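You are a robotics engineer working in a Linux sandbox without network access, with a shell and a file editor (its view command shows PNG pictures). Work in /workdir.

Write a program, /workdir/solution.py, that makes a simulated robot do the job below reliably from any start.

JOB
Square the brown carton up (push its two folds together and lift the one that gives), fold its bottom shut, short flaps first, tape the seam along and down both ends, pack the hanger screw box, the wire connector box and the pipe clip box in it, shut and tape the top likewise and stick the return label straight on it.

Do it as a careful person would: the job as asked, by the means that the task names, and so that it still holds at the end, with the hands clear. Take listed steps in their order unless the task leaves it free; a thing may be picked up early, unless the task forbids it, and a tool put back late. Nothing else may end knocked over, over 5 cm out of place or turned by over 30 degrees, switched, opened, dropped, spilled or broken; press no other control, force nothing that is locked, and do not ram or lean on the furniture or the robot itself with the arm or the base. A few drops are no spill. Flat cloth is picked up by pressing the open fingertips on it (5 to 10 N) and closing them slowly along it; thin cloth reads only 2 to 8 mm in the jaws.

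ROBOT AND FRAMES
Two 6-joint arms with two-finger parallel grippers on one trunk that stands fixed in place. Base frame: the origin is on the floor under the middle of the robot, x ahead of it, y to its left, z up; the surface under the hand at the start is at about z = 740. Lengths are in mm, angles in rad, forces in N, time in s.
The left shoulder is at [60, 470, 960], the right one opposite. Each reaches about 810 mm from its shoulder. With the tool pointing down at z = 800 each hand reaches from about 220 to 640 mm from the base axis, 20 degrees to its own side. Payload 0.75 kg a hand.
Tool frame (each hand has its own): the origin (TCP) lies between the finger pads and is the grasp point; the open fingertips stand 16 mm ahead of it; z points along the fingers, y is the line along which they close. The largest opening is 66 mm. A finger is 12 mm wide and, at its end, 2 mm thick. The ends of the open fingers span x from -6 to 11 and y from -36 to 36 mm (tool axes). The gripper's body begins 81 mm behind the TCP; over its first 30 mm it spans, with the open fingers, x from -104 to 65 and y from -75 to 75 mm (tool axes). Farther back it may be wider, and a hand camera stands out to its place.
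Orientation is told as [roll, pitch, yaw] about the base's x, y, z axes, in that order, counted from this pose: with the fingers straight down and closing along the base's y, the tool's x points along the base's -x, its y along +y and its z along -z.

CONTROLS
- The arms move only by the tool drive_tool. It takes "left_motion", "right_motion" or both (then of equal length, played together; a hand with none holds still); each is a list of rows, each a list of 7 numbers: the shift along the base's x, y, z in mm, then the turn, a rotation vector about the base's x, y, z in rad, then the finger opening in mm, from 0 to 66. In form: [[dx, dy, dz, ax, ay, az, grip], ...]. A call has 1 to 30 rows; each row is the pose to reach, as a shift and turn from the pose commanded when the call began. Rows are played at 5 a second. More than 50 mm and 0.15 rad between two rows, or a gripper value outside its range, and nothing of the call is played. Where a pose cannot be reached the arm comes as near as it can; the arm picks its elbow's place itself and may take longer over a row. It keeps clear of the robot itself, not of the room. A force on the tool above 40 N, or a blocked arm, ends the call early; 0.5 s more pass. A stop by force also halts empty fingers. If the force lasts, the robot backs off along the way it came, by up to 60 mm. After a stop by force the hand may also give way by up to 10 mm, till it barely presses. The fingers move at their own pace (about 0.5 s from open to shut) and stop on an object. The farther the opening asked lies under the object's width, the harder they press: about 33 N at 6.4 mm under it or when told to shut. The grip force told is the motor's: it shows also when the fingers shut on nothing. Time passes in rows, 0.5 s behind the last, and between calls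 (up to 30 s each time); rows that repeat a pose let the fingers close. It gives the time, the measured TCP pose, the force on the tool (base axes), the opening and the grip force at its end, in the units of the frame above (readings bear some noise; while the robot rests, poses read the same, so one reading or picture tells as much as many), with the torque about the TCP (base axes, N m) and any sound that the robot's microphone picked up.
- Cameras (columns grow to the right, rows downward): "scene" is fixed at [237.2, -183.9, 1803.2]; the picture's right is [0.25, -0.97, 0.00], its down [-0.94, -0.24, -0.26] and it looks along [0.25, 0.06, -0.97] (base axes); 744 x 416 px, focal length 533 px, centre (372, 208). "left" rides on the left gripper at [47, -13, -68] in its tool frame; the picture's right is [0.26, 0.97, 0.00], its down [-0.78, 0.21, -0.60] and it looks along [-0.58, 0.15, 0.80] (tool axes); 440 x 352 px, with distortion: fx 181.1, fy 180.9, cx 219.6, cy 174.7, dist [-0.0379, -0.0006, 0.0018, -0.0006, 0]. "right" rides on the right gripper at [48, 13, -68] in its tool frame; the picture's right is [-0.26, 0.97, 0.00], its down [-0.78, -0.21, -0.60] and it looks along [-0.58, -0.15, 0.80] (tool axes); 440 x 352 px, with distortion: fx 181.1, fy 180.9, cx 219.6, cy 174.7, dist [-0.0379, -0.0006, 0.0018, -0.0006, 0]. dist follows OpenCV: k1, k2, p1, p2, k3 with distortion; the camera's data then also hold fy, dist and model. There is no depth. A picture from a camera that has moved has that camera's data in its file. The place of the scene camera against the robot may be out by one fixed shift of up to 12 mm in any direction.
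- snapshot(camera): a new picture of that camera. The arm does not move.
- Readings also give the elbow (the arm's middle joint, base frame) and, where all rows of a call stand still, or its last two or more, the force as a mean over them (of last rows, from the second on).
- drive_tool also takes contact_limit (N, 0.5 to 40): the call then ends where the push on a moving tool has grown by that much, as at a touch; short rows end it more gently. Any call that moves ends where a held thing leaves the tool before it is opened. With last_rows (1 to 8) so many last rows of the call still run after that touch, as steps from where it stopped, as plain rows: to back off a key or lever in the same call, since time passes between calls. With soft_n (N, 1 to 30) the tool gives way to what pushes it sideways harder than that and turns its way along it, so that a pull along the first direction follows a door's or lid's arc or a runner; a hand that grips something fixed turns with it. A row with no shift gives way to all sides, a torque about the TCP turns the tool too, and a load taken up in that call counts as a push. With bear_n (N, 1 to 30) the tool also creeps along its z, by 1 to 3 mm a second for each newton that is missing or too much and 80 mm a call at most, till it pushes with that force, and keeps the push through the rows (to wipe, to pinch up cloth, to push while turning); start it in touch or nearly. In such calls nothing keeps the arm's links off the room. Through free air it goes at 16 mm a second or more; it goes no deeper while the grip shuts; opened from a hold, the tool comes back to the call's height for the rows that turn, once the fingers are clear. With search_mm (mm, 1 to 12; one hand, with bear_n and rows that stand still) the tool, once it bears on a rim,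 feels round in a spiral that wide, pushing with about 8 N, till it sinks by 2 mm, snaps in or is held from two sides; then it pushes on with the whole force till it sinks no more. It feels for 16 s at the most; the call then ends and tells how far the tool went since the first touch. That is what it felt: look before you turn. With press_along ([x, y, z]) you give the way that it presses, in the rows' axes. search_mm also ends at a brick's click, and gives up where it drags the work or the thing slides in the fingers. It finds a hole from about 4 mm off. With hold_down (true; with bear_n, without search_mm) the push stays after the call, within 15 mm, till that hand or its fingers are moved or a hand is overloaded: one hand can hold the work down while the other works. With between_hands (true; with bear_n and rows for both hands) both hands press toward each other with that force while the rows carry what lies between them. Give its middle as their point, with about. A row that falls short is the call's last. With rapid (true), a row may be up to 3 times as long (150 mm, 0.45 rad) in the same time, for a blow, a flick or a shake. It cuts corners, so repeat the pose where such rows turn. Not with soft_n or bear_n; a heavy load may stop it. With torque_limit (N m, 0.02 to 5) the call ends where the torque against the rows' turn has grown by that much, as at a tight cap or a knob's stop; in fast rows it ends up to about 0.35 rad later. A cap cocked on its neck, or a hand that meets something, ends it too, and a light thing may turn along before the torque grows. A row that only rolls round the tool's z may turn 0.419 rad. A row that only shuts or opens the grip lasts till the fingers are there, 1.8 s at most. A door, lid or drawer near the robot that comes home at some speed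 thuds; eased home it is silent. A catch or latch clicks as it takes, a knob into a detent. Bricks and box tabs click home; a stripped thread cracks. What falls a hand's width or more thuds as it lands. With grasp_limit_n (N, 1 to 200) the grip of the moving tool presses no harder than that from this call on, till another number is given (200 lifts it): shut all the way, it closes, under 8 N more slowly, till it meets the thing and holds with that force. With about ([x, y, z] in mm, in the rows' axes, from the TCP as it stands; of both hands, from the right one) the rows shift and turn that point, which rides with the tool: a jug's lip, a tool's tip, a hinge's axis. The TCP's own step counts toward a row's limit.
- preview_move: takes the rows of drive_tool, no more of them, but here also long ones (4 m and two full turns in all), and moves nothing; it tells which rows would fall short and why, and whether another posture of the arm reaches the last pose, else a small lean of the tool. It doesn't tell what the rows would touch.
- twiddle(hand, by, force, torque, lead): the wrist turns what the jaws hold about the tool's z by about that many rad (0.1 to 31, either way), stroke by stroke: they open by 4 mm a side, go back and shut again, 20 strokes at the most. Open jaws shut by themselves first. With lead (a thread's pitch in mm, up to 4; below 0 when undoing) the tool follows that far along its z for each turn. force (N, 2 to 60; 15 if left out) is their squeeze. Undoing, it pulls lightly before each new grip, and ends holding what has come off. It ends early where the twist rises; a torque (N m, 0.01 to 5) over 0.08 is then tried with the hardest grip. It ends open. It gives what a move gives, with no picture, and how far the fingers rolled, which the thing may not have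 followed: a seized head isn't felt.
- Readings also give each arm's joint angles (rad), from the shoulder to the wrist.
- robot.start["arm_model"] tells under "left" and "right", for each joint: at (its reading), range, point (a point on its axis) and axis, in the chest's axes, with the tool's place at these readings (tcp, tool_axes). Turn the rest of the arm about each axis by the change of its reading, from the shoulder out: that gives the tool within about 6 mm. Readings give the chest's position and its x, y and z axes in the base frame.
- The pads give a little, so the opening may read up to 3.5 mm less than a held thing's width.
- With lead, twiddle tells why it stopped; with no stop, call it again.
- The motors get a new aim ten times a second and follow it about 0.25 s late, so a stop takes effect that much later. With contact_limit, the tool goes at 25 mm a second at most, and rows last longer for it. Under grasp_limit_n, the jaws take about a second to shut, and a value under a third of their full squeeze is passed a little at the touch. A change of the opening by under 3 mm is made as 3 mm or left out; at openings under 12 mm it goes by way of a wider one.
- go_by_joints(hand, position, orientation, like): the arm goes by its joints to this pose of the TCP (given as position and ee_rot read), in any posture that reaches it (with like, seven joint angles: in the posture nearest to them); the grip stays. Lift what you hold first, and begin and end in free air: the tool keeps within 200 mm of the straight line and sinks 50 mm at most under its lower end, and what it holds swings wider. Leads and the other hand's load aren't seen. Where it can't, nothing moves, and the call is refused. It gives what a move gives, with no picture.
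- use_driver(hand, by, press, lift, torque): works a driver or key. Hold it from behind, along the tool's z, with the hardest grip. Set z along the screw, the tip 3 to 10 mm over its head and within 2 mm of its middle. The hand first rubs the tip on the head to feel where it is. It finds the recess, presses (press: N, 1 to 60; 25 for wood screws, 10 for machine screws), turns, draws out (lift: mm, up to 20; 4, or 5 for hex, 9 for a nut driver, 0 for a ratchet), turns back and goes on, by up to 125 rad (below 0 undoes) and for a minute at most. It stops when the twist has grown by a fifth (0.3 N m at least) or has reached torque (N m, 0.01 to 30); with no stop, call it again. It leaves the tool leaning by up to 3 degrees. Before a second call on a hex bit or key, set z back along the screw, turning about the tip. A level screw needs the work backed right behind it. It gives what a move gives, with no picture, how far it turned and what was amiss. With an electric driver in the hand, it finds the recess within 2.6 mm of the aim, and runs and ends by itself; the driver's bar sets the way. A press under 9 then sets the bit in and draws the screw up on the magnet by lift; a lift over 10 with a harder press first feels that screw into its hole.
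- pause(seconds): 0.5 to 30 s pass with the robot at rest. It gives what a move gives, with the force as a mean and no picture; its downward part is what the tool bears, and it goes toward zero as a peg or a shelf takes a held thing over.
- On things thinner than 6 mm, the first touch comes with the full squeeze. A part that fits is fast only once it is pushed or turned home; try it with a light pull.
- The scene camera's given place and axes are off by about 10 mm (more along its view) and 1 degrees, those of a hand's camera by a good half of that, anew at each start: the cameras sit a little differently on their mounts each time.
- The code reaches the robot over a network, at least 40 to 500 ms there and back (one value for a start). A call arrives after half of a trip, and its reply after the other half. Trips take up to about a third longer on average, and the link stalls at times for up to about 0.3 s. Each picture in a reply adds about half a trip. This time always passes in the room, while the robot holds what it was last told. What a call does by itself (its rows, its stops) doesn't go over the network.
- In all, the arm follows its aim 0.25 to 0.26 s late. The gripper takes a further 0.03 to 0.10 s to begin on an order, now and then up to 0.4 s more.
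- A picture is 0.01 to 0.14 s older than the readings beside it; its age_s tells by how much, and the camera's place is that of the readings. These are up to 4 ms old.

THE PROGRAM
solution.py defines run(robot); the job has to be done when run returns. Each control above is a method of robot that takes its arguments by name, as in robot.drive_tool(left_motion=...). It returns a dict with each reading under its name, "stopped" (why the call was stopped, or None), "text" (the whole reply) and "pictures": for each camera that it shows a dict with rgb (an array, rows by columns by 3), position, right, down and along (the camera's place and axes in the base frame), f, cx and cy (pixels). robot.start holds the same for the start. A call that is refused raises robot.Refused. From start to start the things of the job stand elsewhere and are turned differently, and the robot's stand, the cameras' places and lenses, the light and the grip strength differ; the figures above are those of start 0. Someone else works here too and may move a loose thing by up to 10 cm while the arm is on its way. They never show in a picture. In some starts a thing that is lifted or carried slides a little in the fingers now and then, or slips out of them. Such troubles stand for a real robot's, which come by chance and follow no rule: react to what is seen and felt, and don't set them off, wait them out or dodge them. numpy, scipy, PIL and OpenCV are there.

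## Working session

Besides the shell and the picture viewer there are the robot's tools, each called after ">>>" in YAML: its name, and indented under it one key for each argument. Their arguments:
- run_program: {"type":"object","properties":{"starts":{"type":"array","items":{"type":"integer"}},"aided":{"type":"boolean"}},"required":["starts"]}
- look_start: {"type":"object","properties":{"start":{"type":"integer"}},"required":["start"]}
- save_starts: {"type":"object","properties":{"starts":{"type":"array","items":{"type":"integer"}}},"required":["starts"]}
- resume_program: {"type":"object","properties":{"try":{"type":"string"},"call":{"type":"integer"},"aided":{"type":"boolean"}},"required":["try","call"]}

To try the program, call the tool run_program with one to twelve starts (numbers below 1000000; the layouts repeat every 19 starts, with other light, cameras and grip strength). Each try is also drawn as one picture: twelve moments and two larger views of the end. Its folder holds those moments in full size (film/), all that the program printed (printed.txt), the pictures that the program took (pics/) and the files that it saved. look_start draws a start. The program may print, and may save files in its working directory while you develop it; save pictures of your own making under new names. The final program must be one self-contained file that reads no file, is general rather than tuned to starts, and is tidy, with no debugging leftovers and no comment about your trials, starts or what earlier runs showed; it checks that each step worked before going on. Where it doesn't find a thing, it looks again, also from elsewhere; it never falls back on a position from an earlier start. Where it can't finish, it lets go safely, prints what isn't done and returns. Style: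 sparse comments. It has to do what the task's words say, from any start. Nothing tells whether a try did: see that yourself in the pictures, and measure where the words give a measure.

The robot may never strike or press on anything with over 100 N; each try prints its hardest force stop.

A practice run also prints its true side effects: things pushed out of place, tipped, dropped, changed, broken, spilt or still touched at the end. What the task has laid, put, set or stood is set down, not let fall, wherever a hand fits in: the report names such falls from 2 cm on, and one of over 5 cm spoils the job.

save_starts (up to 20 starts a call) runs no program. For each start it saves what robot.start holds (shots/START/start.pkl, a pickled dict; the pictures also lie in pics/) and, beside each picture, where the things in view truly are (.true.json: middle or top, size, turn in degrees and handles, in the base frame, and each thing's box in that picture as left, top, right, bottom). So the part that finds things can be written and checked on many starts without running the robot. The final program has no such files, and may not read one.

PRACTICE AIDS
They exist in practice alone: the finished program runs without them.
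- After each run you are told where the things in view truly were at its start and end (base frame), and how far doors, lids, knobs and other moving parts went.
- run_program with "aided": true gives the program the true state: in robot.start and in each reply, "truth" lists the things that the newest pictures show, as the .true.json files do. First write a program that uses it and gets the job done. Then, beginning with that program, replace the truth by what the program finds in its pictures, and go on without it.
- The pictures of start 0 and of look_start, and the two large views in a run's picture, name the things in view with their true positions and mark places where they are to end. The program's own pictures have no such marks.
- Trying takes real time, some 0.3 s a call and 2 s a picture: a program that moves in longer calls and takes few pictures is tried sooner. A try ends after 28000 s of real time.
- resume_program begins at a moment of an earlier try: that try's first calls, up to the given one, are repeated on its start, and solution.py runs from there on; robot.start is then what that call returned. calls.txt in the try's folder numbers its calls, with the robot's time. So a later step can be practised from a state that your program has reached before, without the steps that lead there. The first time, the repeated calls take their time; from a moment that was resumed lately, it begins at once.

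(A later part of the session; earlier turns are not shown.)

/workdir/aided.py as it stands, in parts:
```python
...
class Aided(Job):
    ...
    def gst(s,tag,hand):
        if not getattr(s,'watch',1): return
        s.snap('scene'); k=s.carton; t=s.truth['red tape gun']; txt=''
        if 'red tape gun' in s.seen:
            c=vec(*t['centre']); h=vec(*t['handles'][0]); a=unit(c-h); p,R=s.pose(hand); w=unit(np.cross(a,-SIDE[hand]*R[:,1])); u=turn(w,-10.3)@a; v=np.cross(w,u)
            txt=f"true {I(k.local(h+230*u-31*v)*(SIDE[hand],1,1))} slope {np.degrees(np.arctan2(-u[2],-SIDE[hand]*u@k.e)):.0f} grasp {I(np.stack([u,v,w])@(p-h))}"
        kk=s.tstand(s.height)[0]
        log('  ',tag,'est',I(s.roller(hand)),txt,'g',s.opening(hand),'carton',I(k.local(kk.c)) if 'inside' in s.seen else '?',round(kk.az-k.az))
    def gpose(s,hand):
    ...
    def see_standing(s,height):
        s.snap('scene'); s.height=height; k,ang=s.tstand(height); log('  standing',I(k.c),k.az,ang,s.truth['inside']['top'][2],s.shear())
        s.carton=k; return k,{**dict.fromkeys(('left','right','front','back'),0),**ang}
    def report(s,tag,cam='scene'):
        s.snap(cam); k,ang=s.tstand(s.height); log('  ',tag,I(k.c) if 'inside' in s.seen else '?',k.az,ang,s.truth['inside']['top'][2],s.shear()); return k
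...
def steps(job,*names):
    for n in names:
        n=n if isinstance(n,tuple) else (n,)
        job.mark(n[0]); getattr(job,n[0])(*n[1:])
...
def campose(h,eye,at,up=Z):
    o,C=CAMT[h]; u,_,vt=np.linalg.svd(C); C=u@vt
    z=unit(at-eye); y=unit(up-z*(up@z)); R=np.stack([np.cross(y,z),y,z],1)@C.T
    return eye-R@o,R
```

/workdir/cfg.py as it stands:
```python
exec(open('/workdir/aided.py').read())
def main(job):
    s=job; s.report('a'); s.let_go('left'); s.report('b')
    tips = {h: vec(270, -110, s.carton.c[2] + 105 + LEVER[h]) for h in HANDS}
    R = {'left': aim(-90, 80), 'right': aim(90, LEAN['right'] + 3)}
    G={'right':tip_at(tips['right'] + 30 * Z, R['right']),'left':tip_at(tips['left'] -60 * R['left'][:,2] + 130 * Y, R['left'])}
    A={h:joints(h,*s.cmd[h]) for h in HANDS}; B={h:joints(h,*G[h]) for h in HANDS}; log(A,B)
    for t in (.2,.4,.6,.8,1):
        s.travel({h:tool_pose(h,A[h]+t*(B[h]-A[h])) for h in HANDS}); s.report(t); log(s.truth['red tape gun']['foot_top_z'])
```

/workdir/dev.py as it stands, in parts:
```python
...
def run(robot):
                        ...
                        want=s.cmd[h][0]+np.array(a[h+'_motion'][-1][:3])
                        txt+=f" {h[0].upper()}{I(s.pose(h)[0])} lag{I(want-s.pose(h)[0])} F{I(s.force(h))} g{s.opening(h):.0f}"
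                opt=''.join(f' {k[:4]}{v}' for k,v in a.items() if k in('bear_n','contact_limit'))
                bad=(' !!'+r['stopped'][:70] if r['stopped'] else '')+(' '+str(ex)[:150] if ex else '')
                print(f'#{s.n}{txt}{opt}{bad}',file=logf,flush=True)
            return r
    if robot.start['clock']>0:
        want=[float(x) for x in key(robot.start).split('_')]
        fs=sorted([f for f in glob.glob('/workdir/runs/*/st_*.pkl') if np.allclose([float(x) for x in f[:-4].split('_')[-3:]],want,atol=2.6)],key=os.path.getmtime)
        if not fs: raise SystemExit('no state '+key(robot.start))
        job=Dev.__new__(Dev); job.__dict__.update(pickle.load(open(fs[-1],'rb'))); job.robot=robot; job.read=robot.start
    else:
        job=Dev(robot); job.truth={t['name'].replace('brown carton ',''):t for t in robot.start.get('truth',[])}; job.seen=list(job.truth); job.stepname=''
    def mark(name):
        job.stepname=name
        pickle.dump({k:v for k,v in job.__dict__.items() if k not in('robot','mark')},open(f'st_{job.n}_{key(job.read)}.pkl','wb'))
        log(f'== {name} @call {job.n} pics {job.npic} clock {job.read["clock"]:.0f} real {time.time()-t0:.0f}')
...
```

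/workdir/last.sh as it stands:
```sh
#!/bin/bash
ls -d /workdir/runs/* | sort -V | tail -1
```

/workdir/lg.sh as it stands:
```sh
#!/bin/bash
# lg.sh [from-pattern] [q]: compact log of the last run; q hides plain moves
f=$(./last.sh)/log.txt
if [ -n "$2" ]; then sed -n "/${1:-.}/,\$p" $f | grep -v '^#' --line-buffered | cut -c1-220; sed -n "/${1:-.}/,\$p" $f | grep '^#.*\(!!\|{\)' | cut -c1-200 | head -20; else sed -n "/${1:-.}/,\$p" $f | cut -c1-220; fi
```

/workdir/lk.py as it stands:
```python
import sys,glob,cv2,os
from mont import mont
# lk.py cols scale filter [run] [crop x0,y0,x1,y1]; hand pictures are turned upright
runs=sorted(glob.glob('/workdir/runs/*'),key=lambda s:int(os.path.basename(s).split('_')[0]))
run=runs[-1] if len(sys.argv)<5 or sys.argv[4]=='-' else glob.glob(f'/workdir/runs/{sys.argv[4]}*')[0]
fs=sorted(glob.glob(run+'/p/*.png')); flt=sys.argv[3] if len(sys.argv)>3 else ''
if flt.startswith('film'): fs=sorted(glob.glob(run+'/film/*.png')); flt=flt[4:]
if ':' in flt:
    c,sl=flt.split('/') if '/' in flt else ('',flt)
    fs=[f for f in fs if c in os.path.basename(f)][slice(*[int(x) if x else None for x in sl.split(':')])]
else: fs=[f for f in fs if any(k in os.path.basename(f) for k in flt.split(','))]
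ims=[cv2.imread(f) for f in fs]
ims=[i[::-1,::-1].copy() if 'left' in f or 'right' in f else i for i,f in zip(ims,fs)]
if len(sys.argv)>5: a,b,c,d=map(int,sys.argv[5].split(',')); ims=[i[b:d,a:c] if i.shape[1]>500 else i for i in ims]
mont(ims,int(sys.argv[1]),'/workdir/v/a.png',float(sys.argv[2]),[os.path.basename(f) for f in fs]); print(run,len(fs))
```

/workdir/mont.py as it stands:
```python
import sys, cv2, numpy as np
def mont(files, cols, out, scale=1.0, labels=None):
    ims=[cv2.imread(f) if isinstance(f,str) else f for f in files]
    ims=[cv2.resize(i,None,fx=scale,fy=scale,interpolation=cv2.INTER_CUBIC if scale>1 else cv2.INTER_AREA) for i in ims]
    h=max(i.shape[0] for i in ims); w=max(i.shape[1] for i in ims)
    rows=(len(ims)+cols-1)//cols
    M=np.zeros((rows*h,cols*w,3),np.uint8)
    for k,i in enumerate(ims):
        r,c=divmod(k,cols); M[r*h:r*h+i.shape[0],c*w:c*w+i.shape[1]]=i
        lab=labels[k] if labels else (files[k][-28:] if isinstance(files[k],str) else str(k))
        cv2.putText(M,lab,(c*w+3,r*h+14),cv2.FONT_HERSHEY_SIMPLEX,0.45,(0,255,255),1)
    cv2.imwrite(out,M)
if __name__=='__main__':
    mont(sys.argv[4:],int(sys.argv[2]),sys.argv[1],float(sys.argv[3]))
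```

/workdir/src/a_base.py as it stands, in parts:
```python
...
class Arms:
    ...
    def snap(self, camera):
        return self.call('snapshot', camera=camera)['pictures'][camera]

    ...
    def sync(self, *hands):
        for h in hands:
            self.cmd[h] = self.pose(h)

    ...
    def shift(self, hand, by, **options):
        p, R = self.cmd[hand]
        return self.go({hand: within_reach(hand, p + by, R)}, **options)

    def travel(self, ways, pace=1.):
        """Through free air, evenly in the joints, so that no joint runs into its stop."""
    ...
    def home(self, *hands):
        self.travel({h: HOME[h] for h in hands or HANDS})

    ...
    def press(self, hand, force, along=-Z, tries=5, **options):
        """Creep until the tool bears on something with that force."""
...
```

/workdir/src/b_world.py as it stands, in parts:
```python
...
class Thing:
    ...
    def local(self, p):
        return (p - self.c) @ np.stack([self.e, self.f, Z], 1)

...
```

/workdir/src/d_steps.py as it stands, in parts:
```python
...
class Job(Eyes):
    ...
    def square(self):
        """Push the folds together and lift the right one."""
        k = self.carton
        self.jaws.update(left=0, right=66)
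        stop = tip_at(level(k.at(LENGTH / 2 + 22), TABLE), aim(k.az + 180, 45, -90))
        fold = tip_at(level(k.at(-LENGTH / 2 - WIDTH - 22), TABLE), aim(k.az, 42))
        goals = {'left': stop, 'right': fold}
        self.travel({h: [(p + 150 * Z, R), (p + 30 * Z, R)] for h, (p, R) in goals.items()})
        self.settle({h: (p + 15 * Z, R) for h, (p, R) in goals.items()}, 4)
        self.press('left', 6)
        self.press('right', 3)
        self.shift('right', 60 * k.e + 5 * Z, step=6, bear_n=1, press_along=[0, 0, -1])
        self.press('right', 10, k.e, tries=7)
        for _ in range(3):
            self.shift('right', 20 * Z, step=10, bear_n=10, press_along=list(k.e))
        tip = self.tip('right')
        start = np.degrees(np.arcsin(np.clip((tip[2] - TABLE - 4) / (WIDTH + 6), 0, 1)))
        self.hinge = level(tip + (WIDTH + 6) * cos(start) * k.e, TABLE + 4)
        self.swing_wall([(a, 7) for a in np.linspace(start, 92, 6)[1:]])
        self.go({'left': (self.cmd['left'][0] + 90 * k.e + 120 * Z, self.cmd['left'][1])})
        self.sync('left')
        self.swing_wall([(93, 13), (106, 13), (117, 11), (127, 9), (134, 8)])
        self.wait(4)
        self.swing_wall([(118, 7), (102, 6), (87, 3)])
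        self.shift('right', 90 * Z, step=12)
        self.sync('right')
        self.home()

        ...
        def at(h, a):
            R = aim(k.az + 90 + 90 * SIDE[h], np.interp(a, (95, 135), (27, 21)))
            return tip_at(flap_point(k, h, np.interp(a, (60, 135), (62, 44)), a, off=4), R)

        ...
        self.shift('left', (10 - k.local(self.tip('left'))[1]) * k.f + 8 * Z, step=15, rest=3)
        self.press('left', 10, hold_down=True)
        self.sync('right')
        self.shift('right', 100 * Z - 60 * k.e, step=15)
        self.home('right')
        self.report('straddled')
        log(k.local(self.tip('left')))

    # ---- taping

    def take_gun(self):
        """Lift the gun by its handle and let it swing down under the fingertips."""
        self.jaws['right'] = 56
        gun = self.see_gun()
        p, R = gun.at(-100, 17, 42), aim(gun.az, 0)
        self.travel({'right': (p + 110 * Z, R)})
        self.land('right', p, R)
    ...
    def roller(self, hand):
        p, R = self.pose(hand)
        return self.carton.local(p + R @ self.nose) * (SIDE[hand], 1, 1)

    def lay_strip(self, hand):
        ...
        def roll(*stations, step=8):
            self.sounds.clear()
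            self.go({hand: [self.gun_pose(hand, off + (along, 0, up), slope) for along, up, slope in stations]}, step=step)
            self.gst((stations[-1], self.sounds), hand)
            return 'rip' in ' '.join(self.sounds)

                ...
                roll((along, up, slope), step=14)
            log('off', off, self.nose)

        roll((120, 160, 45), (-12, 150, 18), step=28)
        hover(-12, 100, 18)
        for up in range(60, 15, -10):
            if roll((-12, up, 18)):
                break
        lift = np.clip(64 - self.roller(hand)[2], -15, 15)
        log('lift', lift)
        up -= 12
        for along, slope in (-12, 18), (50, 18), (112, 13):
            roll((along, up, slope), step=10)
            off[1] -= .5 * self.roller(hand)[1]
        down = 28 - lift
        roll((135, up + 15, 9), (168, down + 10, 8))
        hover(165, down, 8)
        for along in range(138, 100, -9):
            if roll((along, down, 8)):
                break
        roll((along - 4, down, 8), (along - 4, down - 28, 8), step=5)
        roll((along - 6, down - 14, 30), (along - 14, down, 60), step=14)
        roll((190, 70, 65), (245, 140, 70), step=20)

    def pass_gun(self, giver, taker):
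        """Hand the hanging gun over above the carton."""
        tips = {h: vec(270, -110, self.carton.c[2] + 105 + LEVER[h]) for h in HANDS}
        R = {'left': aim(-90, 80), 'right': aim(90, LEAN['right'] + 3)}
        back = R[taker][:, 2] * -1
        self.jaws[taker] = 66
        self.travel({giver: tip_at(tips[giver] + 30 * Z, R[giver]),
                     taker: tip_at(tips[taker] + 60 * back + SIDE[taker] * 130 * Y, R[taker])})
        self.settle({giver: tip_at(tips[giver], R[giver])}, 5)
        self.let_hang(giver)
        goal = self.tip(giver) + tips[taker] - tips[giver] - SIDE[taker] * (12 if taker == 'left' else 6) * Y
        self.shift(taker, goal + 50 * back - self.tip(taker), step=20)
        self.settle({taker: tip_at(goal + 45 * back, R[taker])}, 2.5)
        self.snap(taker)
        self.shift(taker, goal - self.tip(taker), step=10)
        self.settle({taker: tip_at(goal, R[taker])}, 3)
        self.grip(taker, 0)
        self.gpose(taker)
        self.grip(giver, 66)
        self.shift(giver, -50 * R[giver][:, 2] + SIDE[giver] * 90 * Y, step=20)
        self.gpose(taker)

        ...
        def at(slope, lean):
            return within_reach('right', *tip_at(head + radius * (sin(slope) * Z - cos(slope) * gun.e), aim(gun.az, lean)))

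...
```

>>> resume_program:
  try: "069_start5"
  call: 208
  aided: true

```text
start 5: the program crashed; ended at 342 s after 0 calls; force stops 0; side effects: rt carton back bottom is still touched; rt carton front bottom is still touched; rt gun is still touched; picture: runs/071_start5/film.png
truly, at the start (base frame, mm): hanger screw box middle [398.0, 162.0, 760.0], turned 84.0 degrees; brown carton inside top [475.0, -165.0, 828.0], turned -90.0 degrees; wire connector box middle [503.0, 227.0, 760.0], turned -74.0 degrees; pipe clip box middle [512.0, 92.0, 758.0], turned 139.0 degrees; return label middle [620.0, 80.0, 815.0], turned -90.0 degrees; brown carton left bottom flap middle [430.0, -130.0, 749.0], turned to 0.0 degrees (shut 90.0, open 0.0); brown carton front bottom flap middle [426.0, -165.0, 742.0], turned to 0.0 degrees (shut 90.0, open 0.0); brown carton left wall middle [520.0, -130.0, 749.0], turned to 2.0 degrees (shut 90.0, open 0.0); brown carton back bottom flap middle [426.0, -335.0, 752.0], turned to 0.0 degrees (shut 90.0, open 0.0); brown carton back wall middle [520.0, -335.0, 752.0], turned to 178.0 degrees (shut 90.0, open 0.0); brown carton left top flap middle [610.0, -130.0, 749.0], turned to 0.0 degrees (shut 90.0, open 0.0); brown carton front top flap middle [614.0, -165.0, 742.0], turned to 0.0 degrees (shut 90.0, open 0.0); label feeder middle [646.0, 80.0, 777.0], turned -90.0 degrees; brown carton back top flap middle [614.0, -335.0, 752.0], turned to 0.0 degrees (shut 90.0, open 0.0)
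truly, at the end (base frame, mm): brown carton middle [331.0, -80.0, 872.0], turned -92.0 degrees; hanger screw box middle [407.0, 331.0, 760.0], turned 180.0 degrees; brown carton inside top [417.0, -84.0, 919.0], turned -92.0 degrees; wire connector box middle [503.0, 227.0, 760.0], turned -74.0 degrees; pipe clip box middle [543.0, 345.0, 758.0], turned 179.0 degrees; return label middle [620.0, 80.0, 815.0], turned -90.0 degrees; brown carton left bottom flap middle [422.0, -2.0, 921.0], turned to 89.8 degrees (shut 90.0, open 0.0); brown carton front bottom flap middle [373.0, -82.0, 924.0], turned to 90.0 degrees (shut 90.0, open 0.0); brown carton back bottom flap middle [461.0, -79.0, 926.0], turned to 90.0 degrees (shut 90.0, open 0.0); brown carton right bottom flap middle [412.0, -159.0, 921.0], turned to 89.8 degrees (shut 90.0, open 0.0); red tape gun middle [397.0, -345.0, 1150.0], turned 106.0 degrees; brown carton back wall middle [505.0, -81.0, 876.0], turned to 87.9 degrees (shut 90.0, open 0.0); brown carton front top flap middle [328.0, -80.0, 779.0], turned to -6.9 degrees (shut 90.0, open 0.0); brown carton right wall middle [413.0, -203.0, 874.0], turned to 92.1 degrees (shut 90.0, open 0.0); brown carton right top flap middle [415.0, -203.0, 784.0], turned to -0.7 degrees (shut 90.0, open 0.0); label feeder middle [646.0, 80.0, 777.0], turned -90.0 degrees
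truly, parts that move: brown carton left bottom flap turns from 90 (shut) to 0 (open) degrees: 0 at the start, 0 to 89.8 on the way, 89.8 at the end; brown carton front bottom flap turns from 90 (shut) to 0 (open) degrees: 0 at the start, 0 to 90 on the way, 90 at the end; brown carton left wall turns from 90 (shut) to 0 (open) degrees: 2 at the start, 2 to 2 on the way, 2 at the end; brown carton back bottom flap turns from 90 (shut) to 0 (open) degrees: 0 at the start, 0 to 90 on the way, 90 at the end; brown carton back wall turns from 90 (shut) to 0 (open) degrees: 178 at the start, 87.9 to 178 on the way, 87.9 at the end; brown carton left top flap turns from 90 (shut) to 0 (open) degrees: 0 at the start, 0 to 0 on the way, 0 at the end; brown carton front top flap turns from 90 (shut) to 0 (open) degrees: 0 at the start, -6.9 to 0 on the way, -6.9 at the end; brown carton back top flap turns from 90 (shut) to 0 (open) degrees: 0 at the start, 0 to 0 on the way, 0 at the end
no state 341.4_389_407
```

```bash
cd /workdir && ./lg.sh | cut -c1-170;  python3 lk.py 4 0.6 -7:
```

```text
Traceback (most recent call last):
  File "/workdir/lk.py", line 15, in <module>
    mont(ims,int(sys.argv[1]),'/workdir/v/a.png',float(sys.argv[2]),[os.path.basename(f) for f in fs]); print(run,len(fs))
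    ~~~~^^^^^^^^^^^^^^^^^^^^^^^^^^^^^^^^^^^^^^^^^^^^^^^^^^^^^^^^^^^^^^^^^^^^^^^^^^^^^^^^^^^^^^^^^^^^^^
  File "/workdir/mont.py", line 5, in mont
    h=max(i.shape[0] for i in ims); w=max(i.shape[1] for i in ims)
ValueError: max() iterable argument is empty
```

```bash
cd /workdir && sed -i 's/want,atol=2.6)\]/want,atol=np.array([1.5,12,12]))]/' dev.py && grep -c "1.5,12,12" dev.py
```

```text
1
```

>>> resume_program:
  try: "069_start5"
  call: 208
  aided: true

```text
start 5: the program ran to its end; ended at 350 s after 13 calls; force stops 0; side effects: rt carton is still touched; rt gun is still touched; picture: runs/072_start5/film.png
truly, at the start (base frame, mm): hanger screw box middle [398.0, 162.0, 760.0], turned 84.0 degrees; brown carton inside top [475.0, -165.0, 828.0], turned -90.0 degrees; wire connector box middle [503.0, 227.0, 760.0], turned -74.0 degrees; pipe clip box middle [512.0, 92.0, 758.0], turned 139.0 degrees; return label middle [620.0, 80.0, 815.0], turned -90.0 degrees; brown carton left bottom flap middle [430.0, -130.0, 749.0], turned to 0.0 degrees (shut 90.0, open 0.0); brown carton front bottom flap middle [426.0, -165.0, 742.0], turned to 0.0 degrees (shut 90.0, open 0.0); brown carton left wall middle [520.0, -130.0, 749.0], turned to 2.0 degrees (shut 90.0, open 0.0); brown carton back bottom flap middle [426.0, -335.0, 752.0], turned to 0.0 degrees (shut 90.0, open 0.0); brown carton back wall middle [520.0, -335.0, 752.0], turned to 178.0 degrees (shut 90.0, open 0.0); brown carton left top flap middle [610.0, -130.0, 749.0], turned to 0.0 degrees (shut 90.0, open 0.0); brown carton front top flap middle [614.0, -165.0, 742.0], turned to 0.0 degrees (shut 90.0, open 0.0); label feeder middle [646.0, 80.0,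 777.0], turned -90.0 degrees; brown carton back top flap middle [614.0, -335.0, 752.0], turned to 0.0 degrees (shut 90.0, open 0.0)
truly, at the end (base frame, mm): brown carton middle [199.0, 28.0, 805.0], turned -90.0 degrees; hanger screw box middle [407.0, 331.0, 760.0], turned 180.0 degrees; wire connector box middle [503.0, 227.0, 760.0], turned -74.0 degrees; pipe clip box middle [543.0, 345.0, 758.0], turned 179.0 degrees; return label middle [620.0, 80.0, 815.0], turned -90.0 degrees; red tape gun middle [242.0, -122.0, 1120.0], turned -169.0 degrees; brown carton back bottom flap middle [269.0, 33.0, 926.0], turned to 90.0 degrees (shut 90.0, open 0.0); brown carton back wall middle [334.0, 33.0, 914.0], turned to 88.2 degrees (shut 90.0, open 0.0); brown carton left bottom flap middle [238.0, 109.0, 897.0], turned to 89.7 degrees (shut 90.0, open 0.0); brown carton front bottom flap middle [201.0, 28.0, 871.0], turned to 90.0 degrees (shut 90.0, open 0.0); brown carton back top flap middle [393.0, 33.0, 841.0], turned to 0.0 degrees (shut 90.0, open 0.0); brown carton right wall middle [267.0, -91.0, 859.0], turned to 91.8 degrees (shut 90.0, open 0.0); brown carton right top flap middle [323.0, -91.0, 790.0], turned to 0.3 degrees (shut 90.0, open 0.0)
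truly, parts that move: brown carton left bottom flap turns from 90 (shut) to 0 (open) degrees: 0 at the start, 0 to 89.8 on the way, 89.7 at the end; brown carton front bottom flap turns from 90 (shut) to 0 (open) degrees: 0 at the start, 0 to 90 on the way, 90 at the end; brown carton left wall turns from 90 (shut) to 0 (open) degrees: 2 at the start, 2 to 92.1 on the way, 91.8 at the end; brown carton back bottom flap turns from 90 (shut) to 0 (open) degrees: 0 at the start, 0 to 90 on the way, 90 at the end; brown carton back wall turns from 90 (shut) to 0 (open) degrees: 178 at the start, 87.9 to 178 on the way, 88.2 at the end; brown carton left top flap turns from 90 (shut) to 0 (open) degrees: 0 at the start, 0 to 0 on the way, 0 at the end; brown carton front top flap turns from 90 (shut) to 0 (open) degrees: 0 at the start, -6.9 to 0 on the way, -0.2 at the end; brown carton back top flap turns from 90 (shut) to 0 (open) degrees: 0 at the start, 0 to 0 on the way, 0 at the end
```

```bash
cd /workdir && ./lg.sh | cut -c1-170;  python3 lk.py 4 0.6 -7:
```

```text
   a (417,-84,875) 88.0 {'left': 89.8, 'right': 89.8, 'front': 90.0, 'back': 90.0} 919.0 [92.1]
#210 L(417,83,1008) lag(-23,-16,30) F(12,-9,-1) g66
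   b (450,32,875) 93.0 {'left': 89.8, 'right': 89.8, 'front': 90.0, 'back': 90.0} 956.0 [92.1]
{'left': array([-0.7,  0.3,  1.5, -0.7,  1.1,  1.2]), 'right': array([ 0.1, -0. ,  0.9,  0.3,  1.8,  0.3])} {'left': array([-0.7, -0.3,  2. , -1.5,  0.9,  1.6]), 'right':
#212 L(391,82,1044) lag(-25,-17,30) F(11,-7,0) g66 R(399,-332,1255) lag(8,-1,27) F(-10,-2,-16) g23
   0.2 (422,28,875) 90.0 {'left': 89.7, 'right': 89.7, 'front': 90.0, 'back': 90.0} 992.0 [92.1]
[981.0, 1309.0]
#214 L(363,82,1079) lag(-23,-16,29) F(10,-6,1) g66 R(381,-272,1251) lag(8,-1,28) F(-9,-4,-17) g22
   0.4 (393,22,875) 90.0 {'left': 89.7, 'right': 89.7, 'front': 90.0, 'back': 90.0} 1033.0 [92.1]
[976.0, 1300.0]
#216 L(340,88,1111) lag(-25,-17,28) F(9,-5,-0) g66 R(352,-215,1248) lag(7,-1,27) F(-5,-3,-11) g22
   0.6 (371,25,875) 91.0 {'left': 89.7, 'right': 89.7, 'front': 90.0, 'back': 90.0} 1072.0 [92.1]
[973.0, 1294.0]
#218 L(317,97,1143) lag(-25,-15,25) F(10,-5,1) g66 R(312,-161,1243) lag(7,-2,27) F(-10,-9,-19) g22
   0.8 (349,29,875) 92.0 {'left': 89.7, 'right': 89.7, 'front': 90.0, 'back': 90.0} 1111.0 [92.1]
[969.0, 1285.0]
#220 L(296,111,1171) lag(-26,-16,21) F(8,-5,2) g66 R(261,-115,1238) lag(9,-3,27) F(-9,-10,-17) g22 {'heard': 'thud'}
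   1 ? 92.0 {'left': 89.7, 'front': 90.0} 1111.0 [91.8]
[964.0, 1275.0]
== end @call 221 pics 44 clock 350 real 15
/workdir/runs/072_start5 7
```

```bash
cd /workdir && python3 lk.py 4 1.6 -7:-3 - 150,90,400,300
```

```text
/workdir/runs/072_start5 4
```

View /workdir/v/a.png

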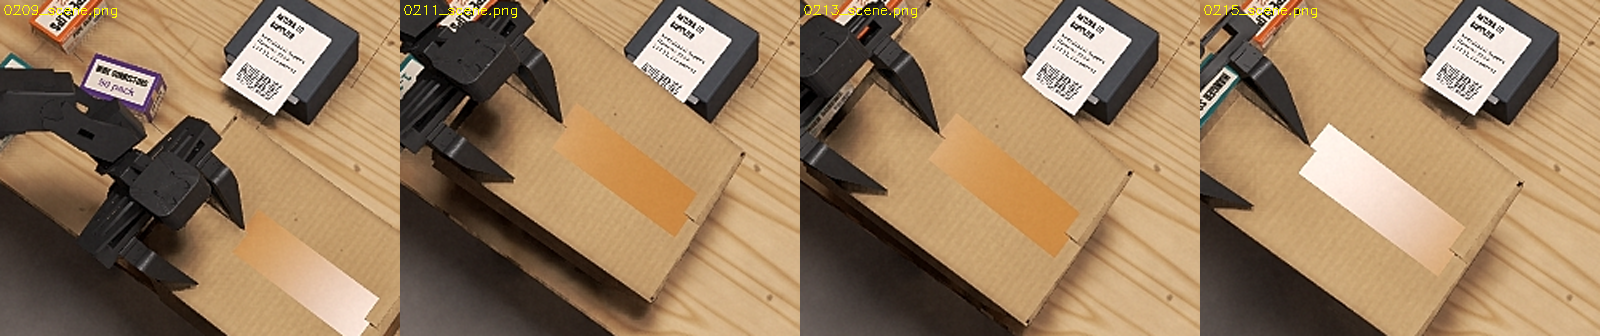

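```bash
cd /workdir && python3 - <<'E'
s=open('src/d_steps.py').read()
a=s.index("        self.sync('left')\n        self.jaws['left'] = 66\n        self.shift('left', (10"); b=s.index("    # ---- taping")
s=s[:a]+'''        k, _ = self.see_standing(height)
        self.sync('left')
        self.jaws['left'] = 66
        self.shift('left', (8 - k.local(self.tip('left'))[1]) * k.f + 14 * Z, step=15, rest=3)
        for _ in range(3):
            across = k.local(self.tip('left'))[1]
            if abs(across) > 5:
                self.shift('left', -across * k.f, step=10)
        self.press('left', 10, hold_down=True)
        self.sync('right')
        self.shift('right', 100 * Z - 60 * k.e, step=15)
        self.home('right')
        self.report('straddled')
        log(k.local(self.tip('left')))

'''+s[b:]
a=s.index("        lift = np.clip(64"); b=s.index("    def pass_gun(")
s=s[:a]+'''        up -= 12
        for along, slope in (-12, 18), (50, 18), (112, 14):
            roll((along, up, slope), step=10)
            off[1] -= .5 * self.roller(hand)[1]
        roll((152, up, 9), step=5)
        roll((135, up, 8))
        roll((126, up, 8))
        roll((117, up, 8))
        roll((114, up - 30, 8), step=5)
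        roll((108, up - 20, 30), (96, up, 60), step=14)
        roll((190, 70, 65), (245, 140, 70), step=20)

'''+s[b:]
open('src/d_steps.py','w').write(s)
E
cat > cfg.py <<'E'
exec(open('/workdir/aided.py').read())
def main(job):
    steps(job,('fold_long',ON_FLAPS),'tape')
    for h in HANDS:
        k,_=job.see_standing(ON_FLAPS)
        job.travel({h:campose(h,k.at(SIDE[h]*290,-40,110),k.at(SIDE[h]*124,0,30))}); job.snap(h)
    job.snap('scene')
E
sed -i "s/log('  ',tag,'est'/log('  ',str(tag).replace('np.float64',''),'est'/" aided.py
```

```text
(no output)
```

>>> resume_program:
  try: "064_start5"
  call: 116
  aided: true

```text
start 5: the program ran to its end; ended at 473 s after 181 calls; force stops 0; side effects: none; picture: runs/073_start5/film.png
truly, at the start (base frame, mm): hanger screw box middle [398.0, 162.0, 760.0], turned 84.0 degrees; brown carton inside top [475.0, -165.0, 828.0], turned -90.0 degrees; wire connector box middle [503.0, 227.0, 760.0], turned -74.0 degrees; pipe clip box middle [512.0, 92.0, 758.0], turned 139.0 degrees; return label middle [620.0, 80.0, 815.0], turned -90.0 degrees; brown carton left bottom flap middle [430.0, -130.0, 749.0], turned to 0.0 degrees (shut 90.0, open 0.0); brown carton front bottom flap middle [426.0, -165.0, 742.0], turned to 0.0 degrees (shut 90.0, open 0.0); brown carton left wall middle [520.0, -130.0, 749.0], turned to 2.0 degrees (shut 90.0, open 0.0); brown carton back bottom flap middle [426.0, -335.0, 752.0], turned to 0.0 degrees (shut 90.0, open 0.0); brown carton back wall middle [520.0, -335.0, 752.0], turned to 178.0 degrees (shut 90.0, open 0.0); brown carton left top flap middle [610.0, -130.0, 749.0], turned to 0.0 degrees (shut 90.0, open 0.0); brown carton front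 top flap middle [614.0, -165.0, 742.0], turned to 0.0 degrees (shut 90.0, open 0.0); label feeder middle [646.0, 80.0, 777.0], turned -90.0 degrees; brown carton back top flap middle [614.0, -335.0, 752.0], turned to 0.0 degrees (shut 90.0, open 0.0)
truly, at the end (base frame, mm): brown carton middle [323.0, -77.0, 872.0], turned -88.0 degrees; hanger screw box middle [407.0, 331.0, 760.0], turned 180.0 degrees; brown carton inside top [409.0, -75.0, 919.0], turned -88.0 degrees; wire connector box middle [503.0, 227.0, 760.0], turned -74.0 degrees; pipe clip box middle [543.0, 345.0, 758.0], turned 179.0 degrees; return label middle [620.0, 80.0, 815.0], turned -90.0 degrees; brown carton left wall middle [406.0, 51.0, 874.0], turned to 92.1 degrees (shut 90.0, open 0.0); brown carton right wall middle [413.0, -193.0, 874.0], turned to 92.1 degrees (shut 90.0, open 0.0); brown carton right bottom flap middle [409.0, -150.0, 921.0], turned to 90.1 degrees (shut 90.0, open 0.0); brown carton left bottom flap middle [408.0, 7.0, 921.0], turned to 90.0 degrees (shut 90.0, open 0.0); brown carton left top flap middle [408.0, 50.0, 785.0], turned to 1.2 degrees (shut 90.0, open 0.0); brown carton right top flap middle [415.0, -192.0, 785.0], turned to 0.9 degrees (shut 90.0, open 0.0); brown carton front bottom flap middle [365.0, -76.0, 924.0], turned to 90.0 degrees (shut 90.0, open 0.0); brown carton back bottom flap middle [452.0, -67.0, 926.0], turned to 90.3 degrees (shut 90.0, open 0.0); brown carton back wall middle [496.0, -65.0, 876.0], turned to 87.9 degrees (shut 90.0, open 0.0); brown carton front top flap middle [324.0, -77.0, 779.0], turned to -1.4 degrees (shut 90.0, open 0.0)
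truly, parts that move: brown carton left bottom flap turns from 90 (shut) to 0 (open) degrees: 0 at the start, 0 to 137.8 on the way, 90 at the end; brown carton front bottom flap turns from 90 (shut) to 0 (open) degrees: 0 at the start, -1.5 to 90.3 on the way, 90 at the end; brown carton left wall turns from 90 (shut) to 0 (open) degrees: 2 at the start, 2 to 97.1 on the way, 92.1 at the end; brown carton back bottom flap turns from 90 (shut) to 0 (open) degrees: 0 at the start, -0.1 to 90.3 on the way, 90.3 at the end; brown carton back wall turns from 90 (shut) to 0 (open) degrees: 178 at the start, 83 to 178 on the way, 87.9 at the end; brown carton left top flap turns from 90 (shut) to 0 (open) degrees: 0 at the start, 0 to 6 on the way, 1.2 at the end; brown carton front top flap turns from 90 (shut) to 0 (open) degrees: 0 at the start, -6.9 to 1.2 on the way, -1.4 at the end; brown carton back top flap turns from 90 (shut) to 0 (open) degrees: 0 at the start, 0 to 9 on the way, 0.7 at the end
```

```bash
cd /workdir && ./lg.sh . q | sed 's/grasp//; s/carton//' | grep -v "heard': 'rip" | cut -c1-150; python3 lk.py 3 1 -4:
```

```text
== fold_long @call 116 pics 10 clock 213 real 0
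  standing (388,-84,875) 89.0 {'right': 88.2, 'front': 0.0, 'back': -0.1} 919.0 [88.2]
  swung 37.6 58.8
   back (396,-77,875) 92.0 {'left': 90.0, 'right': 90.0, 'front': -0.9, 'back': 90.3} 919.0 [87.8]
  swung 36.5 62.4
   front (407,-84,875) 87.0 {'left': 90.0, 'right': 90.0, 'front': 90.3, 'back': 90.3} 919.0 [91.9]
  standing (407,-84,875) 87.0 {'left': 90.0, 'right': 90.0, 'front': 90.3, 'back': 90.3} 919.0 [91.9]
   straddled (413,-85,875) 87.0 {'left': 90.0, 'right': 90.0, 'front': 89.6, 'back': 90.3} 919.0 [92.1]
[51.6  2.9 63.3]
== tape @call 159 pics 15 clock 287 real 88
   gun right True lean 28 tips in gun (-9,-2,7) u [-0.09, 0.07, -0.99] g 21.6 c (453,-599,949) 142.0
   held (413,-85,875) 87.0 {'left': 90.0, 'right': 90.0, 'front': 89.9, 'back': 90.3} 919.0 [92.1]
  standing (413,-85,875) 87.0 {'left': 90.0, 'right': 90.0, 'front': 89.9, 'back': 90.3} 919.0 [92.1]
== strip1 @call 172 pics 18 clock 307 real 114
   ((-12, 150, 18), []) est (-12,-24,126) true (-7,-50,128) slope 18  (-22,-2,1) g 21.6  (0,1,0) 0
   ((-12, 100, 18), []) est (-14,-0,102) true (-14,-1,103) slope 18  (-23,-3,-0) g 21.6  (0,1,0) 0
off [-1.7 24.1 24. ] [119.5 -31.  222.7]
   ((-12, 60, 18), []) est (-14,3,65) true (-15,5,67) slope 18  (-23,-3,0) g 21.6  (0,1,0) 0
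   ((-12, 50, 18), []) est (-17,4,62) true (-18,5,67) slope 16  (-22,-3,-0) g 21.6  (0,1,0) 0
   ((-12, 40, 18), ['rip']) est (-18,5,57) true (-21,5,67) slope 14  (-22,-3,-1) g 21.6  (0,1,0) 0
   ((-12, 28, 18), []) est (-20,5,49) true (-25,7,68) slope 11  (-22,-2,-0) g 21.8  (0,1,0) 0
   ((50, 28, 18), ['rip']) est (41,-1,46) true (35,0,68) slope 10  (-22,-3,-1) g 21.8  (0,1,0) 0
   ((112, 28, 14), ['rip, rip']) est (103,-4,43) true (97,-1,68) slope 6  (-22,-4,-1) g 21.8  (0,1,0) 0
   ((152, 28, 9), ['rip']) est (146,-1,33) true (145,-2,41) slope 7  (-22,-6,-2) g 21.6  (0,1,0) 0
   ((135, 28, 8), []) est (137,4,34) true (137,4,40) slope 7  (-22,-6,-1) g 21.6  (0,1,0) 0
   ((126, 28, 8), ['rip']) est (134,11,30) true (137,10,27) slope 10  (-22,-6,-2) g 22.4  (0,1,0) 0
   ((117, 28, 8), []) est (130,15,28) true (135,16,17) slope 12  (-22,-6,-2) g 22.6  (1,3,0) 1
   ((114, -2, 8), ['rip']) est (129,20,3) true (135,24,-9) slope 12  (-21,-6,-2) g 22.6  (2,3,0) 1
   ((96, 28, 60), ['snap']) est (110,7,22) true (139,-1,11) slope 67  (-24,1,1) g 22.8  (2,3,0) 1
   ((245, 140, 70), []) est (236,-1,138) true (260,-6,133) slope 74  (-23,0,1) g 22.6  (2,4,0) 1
== pass1 @call 204 pics 35 clock 339 real 175
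   gun left True lean 81 tips in gun (30,-7,2) u [0.0, 0.01, -1.0] g 21.6 c (253,-121,1116) 64.0
   gun left True lean 81 tips in gun (29,-7,2) u [0.01, 0.02, -1.0] g 21.6 c (250,-123,1111) 51.0
   gun left True lean 19 tips in gun (40,-4,-0) u [-0.05, 0.04, -1.0] g 21.6 c (333,211,1100) 134.0
== strip2 @call 223 pics 39 clock 371 real 211
  standing (413,-63,875) 90.0 {'left': 90.0, 'right': 90.0, 'front': 90.1, 'back': 90.3} 919.0 [92.1]
   ((-12, 150, 18), []) est (6,7,122) true (12,-15,115) slope 22  (17,4,1) g 21.6  (0,4,0) 0
   ((-12, 100, 18), []) est (-13,-1,97) true (-12,-4,88) slope 22  (17,3,-0) g 21.6  (0,4,0) 0
off [-18.3  -6.9  27.5] [ 79.5  31.  193.2]
   ((-12, 60, 18), ['rip']) est (-17,4,77) true (-17,2,68) slope 19  (17,5,-2) g 21.6  (0,4,0) 0
   ((-12, 48, 18), []) est (-18,4,68) true (-23,1,69) slope 16  (18,5,-2) g 22.0  (0,4,0) 0
   ((50, 48, 18), ['rip']) est (40,-3,62) true (34,-7,67) slope 14  (18,6,-1) g 22.4  (0,4,0) 0
   ((112, 48, 14), ['rip']) est (104,-0,63) true (97,-5,68) slope 10  (18,7,-3) g 22.4  (0,4,0) 0
   ((152, 48, 9), ['rip']) est (148,-3,54) true (148,-11,40) slope 13  (17,5,-4) g 21.6  (-1,4,0) 0
   ((135, 48, 8), ['rip']) est (141,7,51) true (142,-1,32) slope 14  (17,5,-3) g 21.8  (-1,4,0) 0
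   ((126, 48, 8), []) est (137,12,50) true (142,5,23) slope 16  (17,4,-4) g 22.4  (-1,4,0) 0
   ((117, 48, 8), []) est (134,17,46) true (140,9,20) slope 17  (18,4,-3) g 22.4  (-2,5,0) 0
   ((114, 18, 8), ['rip']) est (134,24,19) true (140,14,-9) slope 18  (17,4,-4) g 22.4  (-4,4,0) 1
   ((96, 48, 60), ['snap']) est (125,11,37) true (142,21,38) slope 71  (25,-6,3) g 22.6  (-6,7,0) 1
   ((245, 140, 70), []) est (244,-5,145) true (259,6,146) slope 77  (24,-5,5) g 22.4  (-4,3,0) 1
== pass2 @call 258 pics 55 clock 410 real 278
   gun right True lean 14 tips in gun (-17,2,23) u [0.0, 0.24, -0.97] g 21.6 c (252,-100,1106) 90.0
   gun right True lean 14 tips in gun (-17,2,22) u [-0.0, 0.23, -0.97] g 21.6 c (254,-102,1106) 89.0
== back @call 275 pics 58 clock 439 real 312
   gun right True lean 27 tips in gun (-19,-2,17) u [0.38, 0.14, -0.92] g 21.8 c (612,-571,934) 20.0
   gun right True lean 27 tips in gun (-18,-3,16) u [0.42, 0.13, -0.9] g 21.6 c (614,-570,887) 17.0
   gun right True lean -86 tips in gun (-12,-3,9) u [0.98, 0.17, -0.09] g 22.0 c (547,-587,781) 10.0
   gun right True lean -97 tips in gun (-13,-3,8) u [0.98, 0.17, 0.1] g 22.0 c (550,-592,773) 9.0
   gun right True lean -92 tips in gun (-18,4,102) u [0.98, 0.17, -0.01] g 56.0 c (548,-593,769) 10.0
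  standing (409,-75,875) 92.0 {'right': 90.1, 'front': 90.0} 919.0 [92.1]
  standing (409,-75,875) 92.0 {'left': 90.0, 'right': 90.1, 'front': 90.0, 'back': 90.3} 919.0 [92.1]
== end @call 297 pics 68 clock 473 real 351
#201 R(410,-293,1132) lag(9,13,29) F(-6,-7,-11) g23 {'heard': 'snap'}
#255 L(425,123,1114) lag(-26,-30,32) F(-10,16,-13) g23 {'heard': 'snap'}
/workdir/runs/073_start5 4
```

View /workdir/v/a.png

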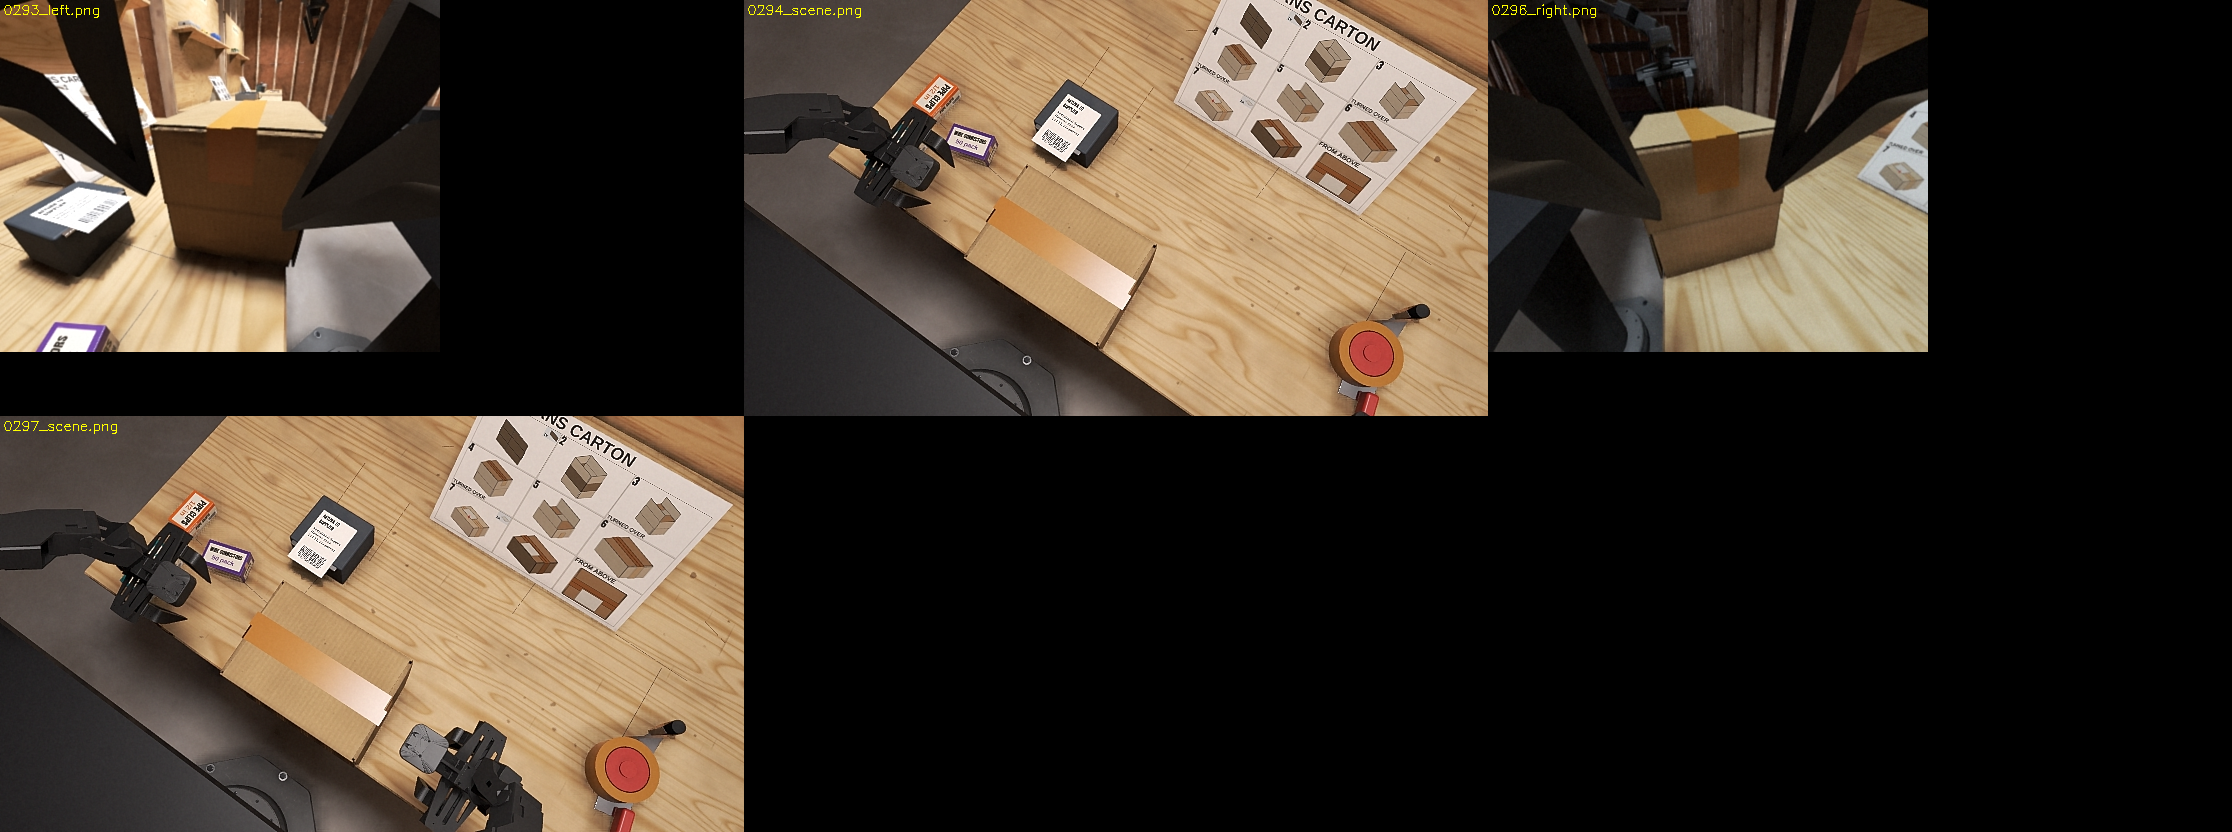

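```bash
cd /workdir && cat > cfg.py <<'E'
exec(open('/workdir/aided.py').read())
def main(job):
    job.home()
    steps(job,'turn_over'); job.see_standing(ON_BOTTOM); log(job.places['top'].c,job.places['top'].az)
E
python3 - <<'E'
s=open('/workdir/src/d_steps.py').read()
s=s.replace("""        roll((135, up, 8))
        roll((126, up, 8))
        roll((117, up, 8))
""","""        for along in 135, 126, 117:
            roll((along, up, 8))
            off[1] -= .7 * self.roller(hand)[1]
""")
open('/workdir/src/d_steps.py','w').write(s)
E
```

```text
(no output)
```

>>> resume_program:
  try: "073_start5"
  call: 297
  aided: true

```text
start 5: the program ran to its end; ended at 517 s after 18 calls; force stops 0; side effects: none; picture: runs/074_start5/film.png
truly, at the start (base frame, mm): hanger screw box middle [398.0, 162.0, 760.0], turned 84.0 degrees; brown carton inside top [475.0, -165.0, 828.0], turned -90.0 degrees; wire connector box middle [503.0, 227.0, 760.0], turned -74.0 degrees; pipe clip box middle [512.0, 92.0, 758.0], turned 139.0 degrees; return label middle [620.0, 80.0, 815.0], turned -90.0 degrees; brown carton left bottom flap middle [430.0, -130.0, 749.0], turned to 0.0 degrees (shut 90.0, open 0.0); brown carton front bottom flap middle [426.0, -165.0, 742.0], turned to 0.0 degrees (shut 90.0, open 0.0); brown carton left wall middle [520.0, -130.0, 749.0], turned to 2.0 degrees (shut 90.0, open 0.0); brown carton back bottom flap middle [426.0, -335.0, 752.0], turned to 0.0 degrees (shut 90.0, open 0.0); brown carton back wall middle [520.0, -335.0, 752.0], turned to 178.0 degrees (shut 90.0, open 0.0); brown carton left top flap middle [610.0, -130.0, 749.0], turned to 0.0 degrees (shut 90.0, open 0.0); brown carton front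 top flap middle [614.0, -165.0, 742.0], turned to 0.0 degrees (shut 90.0, open 0.0); label feeder middle [646.0, 80.0, 777.0], turned -90.0 degrees; brown carton back top flap middle [614.0, -335.0, 752.0], turned to 0.0 degrees (shut 90.0, open 0.0)
truly, at the end (base frame, mm): brown carton middle [398.0, -72.0, 742.0], turned -93.0 degrees; hanger screw box middle [407.0, 331.0, 760.0], turned 180.0 degrees; brown carton inside top [353.0, -69.0, 829.0], turned -93.0 degrees; wire connector box middle [503.0, 227.0, 760.0], turned -74.0 degrees; pipe clip box middle [543.0, 345.0, 758.0], turned 179.0 degrees; return label middle [620.0, 80.0, 815.0], turned -90.0 degrees; brown carton right wall middle [392.0, -190.0, 829.0], turned to 92.1 degrees (shut 90.0, open 0.0); brown carton right bottom flap middle [347.0, -144.0, 827.0], turned to 90.0 degrees (shut 90.0, open 0.0); brown carton right top flap middle [482.0, -195.0, 829.0], turned to -0.6 degrees (shut 90.0, open 0.0); red tape gun middle [549.0, -590.0, 769.0], turned 10.0 degrees
truly, parts that move: brown carton left bottom flap turns from 90 (shut) to 0 (open) degrees: 0 at the start, 0 to 90.2 on the way, 90 at the end; brown carton front bottom flap turns from 90 (shut) to 0 (open) degrees: 0 at the start, -1.5 to 90.3 on the way, 90 at the end; brown carton left wall turns from 90 (shut) to 0 (open) degrees: 2 at the start, 2 to 92.1 on the way, 92.1 at the end; brown carton back bottom flap turns from 90 (shut) to 0 (open) degrees: 0 at the start, -0.1 to 90.3 on the way, 90.2 at the end; brown carton back wall turns from 90 (shut) to 0 (open) degrees: 178 at the start, 87.9 to 178 on the way, 87.9 at the end; brown carton left top flap turns from 90 (shut) to 0 (open) degrees: 0 at the start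, 0 to 6 on the way, 1.3 at the end; brown carton front top flap turns from 90 (shut) to 0 (open) degrees: 0 at the start, -6.1 to 1.2 on the way, -0 at the end; brown carton back top flap turns from 90 (shut) to 0 (open) degrees: 0 at the start, 0 to 9 on the way, 0.8 at the end
```

```bash
cd /workdir && ./lg.sh | cut -c1-170; python3 lk.py 4 0.6 film
```

```text
#298 L(306,481,1077) lag(-16,-11,13) F(7,-1,2) g66 R(284,-468,1073) lag(6,-2,17) F(1,0,-6) g56
== turn_over @call 298 pics 68 clock 476 real 3
  standing (406,-75,875) 93.0 {'right': 90.0, 'front': 90.0} 919.0 [92.1]
#300 L(409,115,869) lag(-12,-16,15) F(-4,3,4) g66 R(411,-251,875) lag(4,2,9) F(3,-1,4) g66
#301 L(408,101,844) lag(-11,-15,15) F(-7,4,4) g66 R(406,-236,848) lag(9,0,11) F(-6,-2,4) g66
#302 L(398,85,849) lag(-11,-14,25) F(7,-3,-9) g66 R(413,-236,850) lag(10,0,20) F(-3,-2,-2) g66
#303 L(398,86,859) lag(-11,-13,25) F(8,-4,-9) g66 R(414,-236,855) lag(11,0,24) F(-2,-1,-7) g66
#304 L(408,83,843) lag(-10,-14,16) F(-7,3,5) g66 R(410,-217,849) lag(4,-1,10) F(2,-0,3) g66
#305 L(418,76,843) lag(-20,-8,16) F(-7,12,7) g66 R(410,-210,847) lag(3,-9,12) F(-6,-9,8) g66 bear7
#306 L(420,76,843) lag(-21,-8,16) F(-7,11,6) g66 R(411,-210,847) lag(3,-9,12) F(-7,-9,7) g66 bear7
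span 254.1
#307 L(397,82,974) lag(-27,-9,22) F(2,8,-1) g66 R(378,-200,978) lag(-1,-8,17) F(-9,-9,0) g66 bear7
#308 L(400,88,826) lag(-30,-9,22) F(-6,14,4) g66 R(377,-189,833) lag(-7,-11,15) F(-6,-12,6) g66 bear7
#309 L(399,88,810) lag(-29,-8,21) F(-6,14,5) g66 R(376,-189,816) lag(-6,-11,15) F(-6,-12,6) g66 bear7
#310 L(399,88,810) lag(-29,-8,24) F(2,8,-3) g66 R(375,-189,816) lag(-5,-10,18) F(1,-8,-2) g66 bear5
#311 R(363,-234,815) lag(7,-26,19) F(6,2,-9) g66
#312 L(381,130,811) lag(-11,9,23) F(6,-4,-9) g66
#313 L(381,150,968) lag(0,-0,3) F(-1,1,-6) g66 R(362,-253,973) lag(1,-1,2) F(-1,0,-7) g66
#314 L(292,467,1096) lag(-2,3,-6) F(1,-1,-4) g66 R(293,-469,1090) lag(-3,-1,-0) F(2,1,-6) g66
  standing (406,-75,795) 93.0 {'right': -0.6} 919.0 [92.1]
[390. -60.   0.] 110
== end @call 315 pics 70 clock 517 real 47
/workdir/runs/074_start5 12
```

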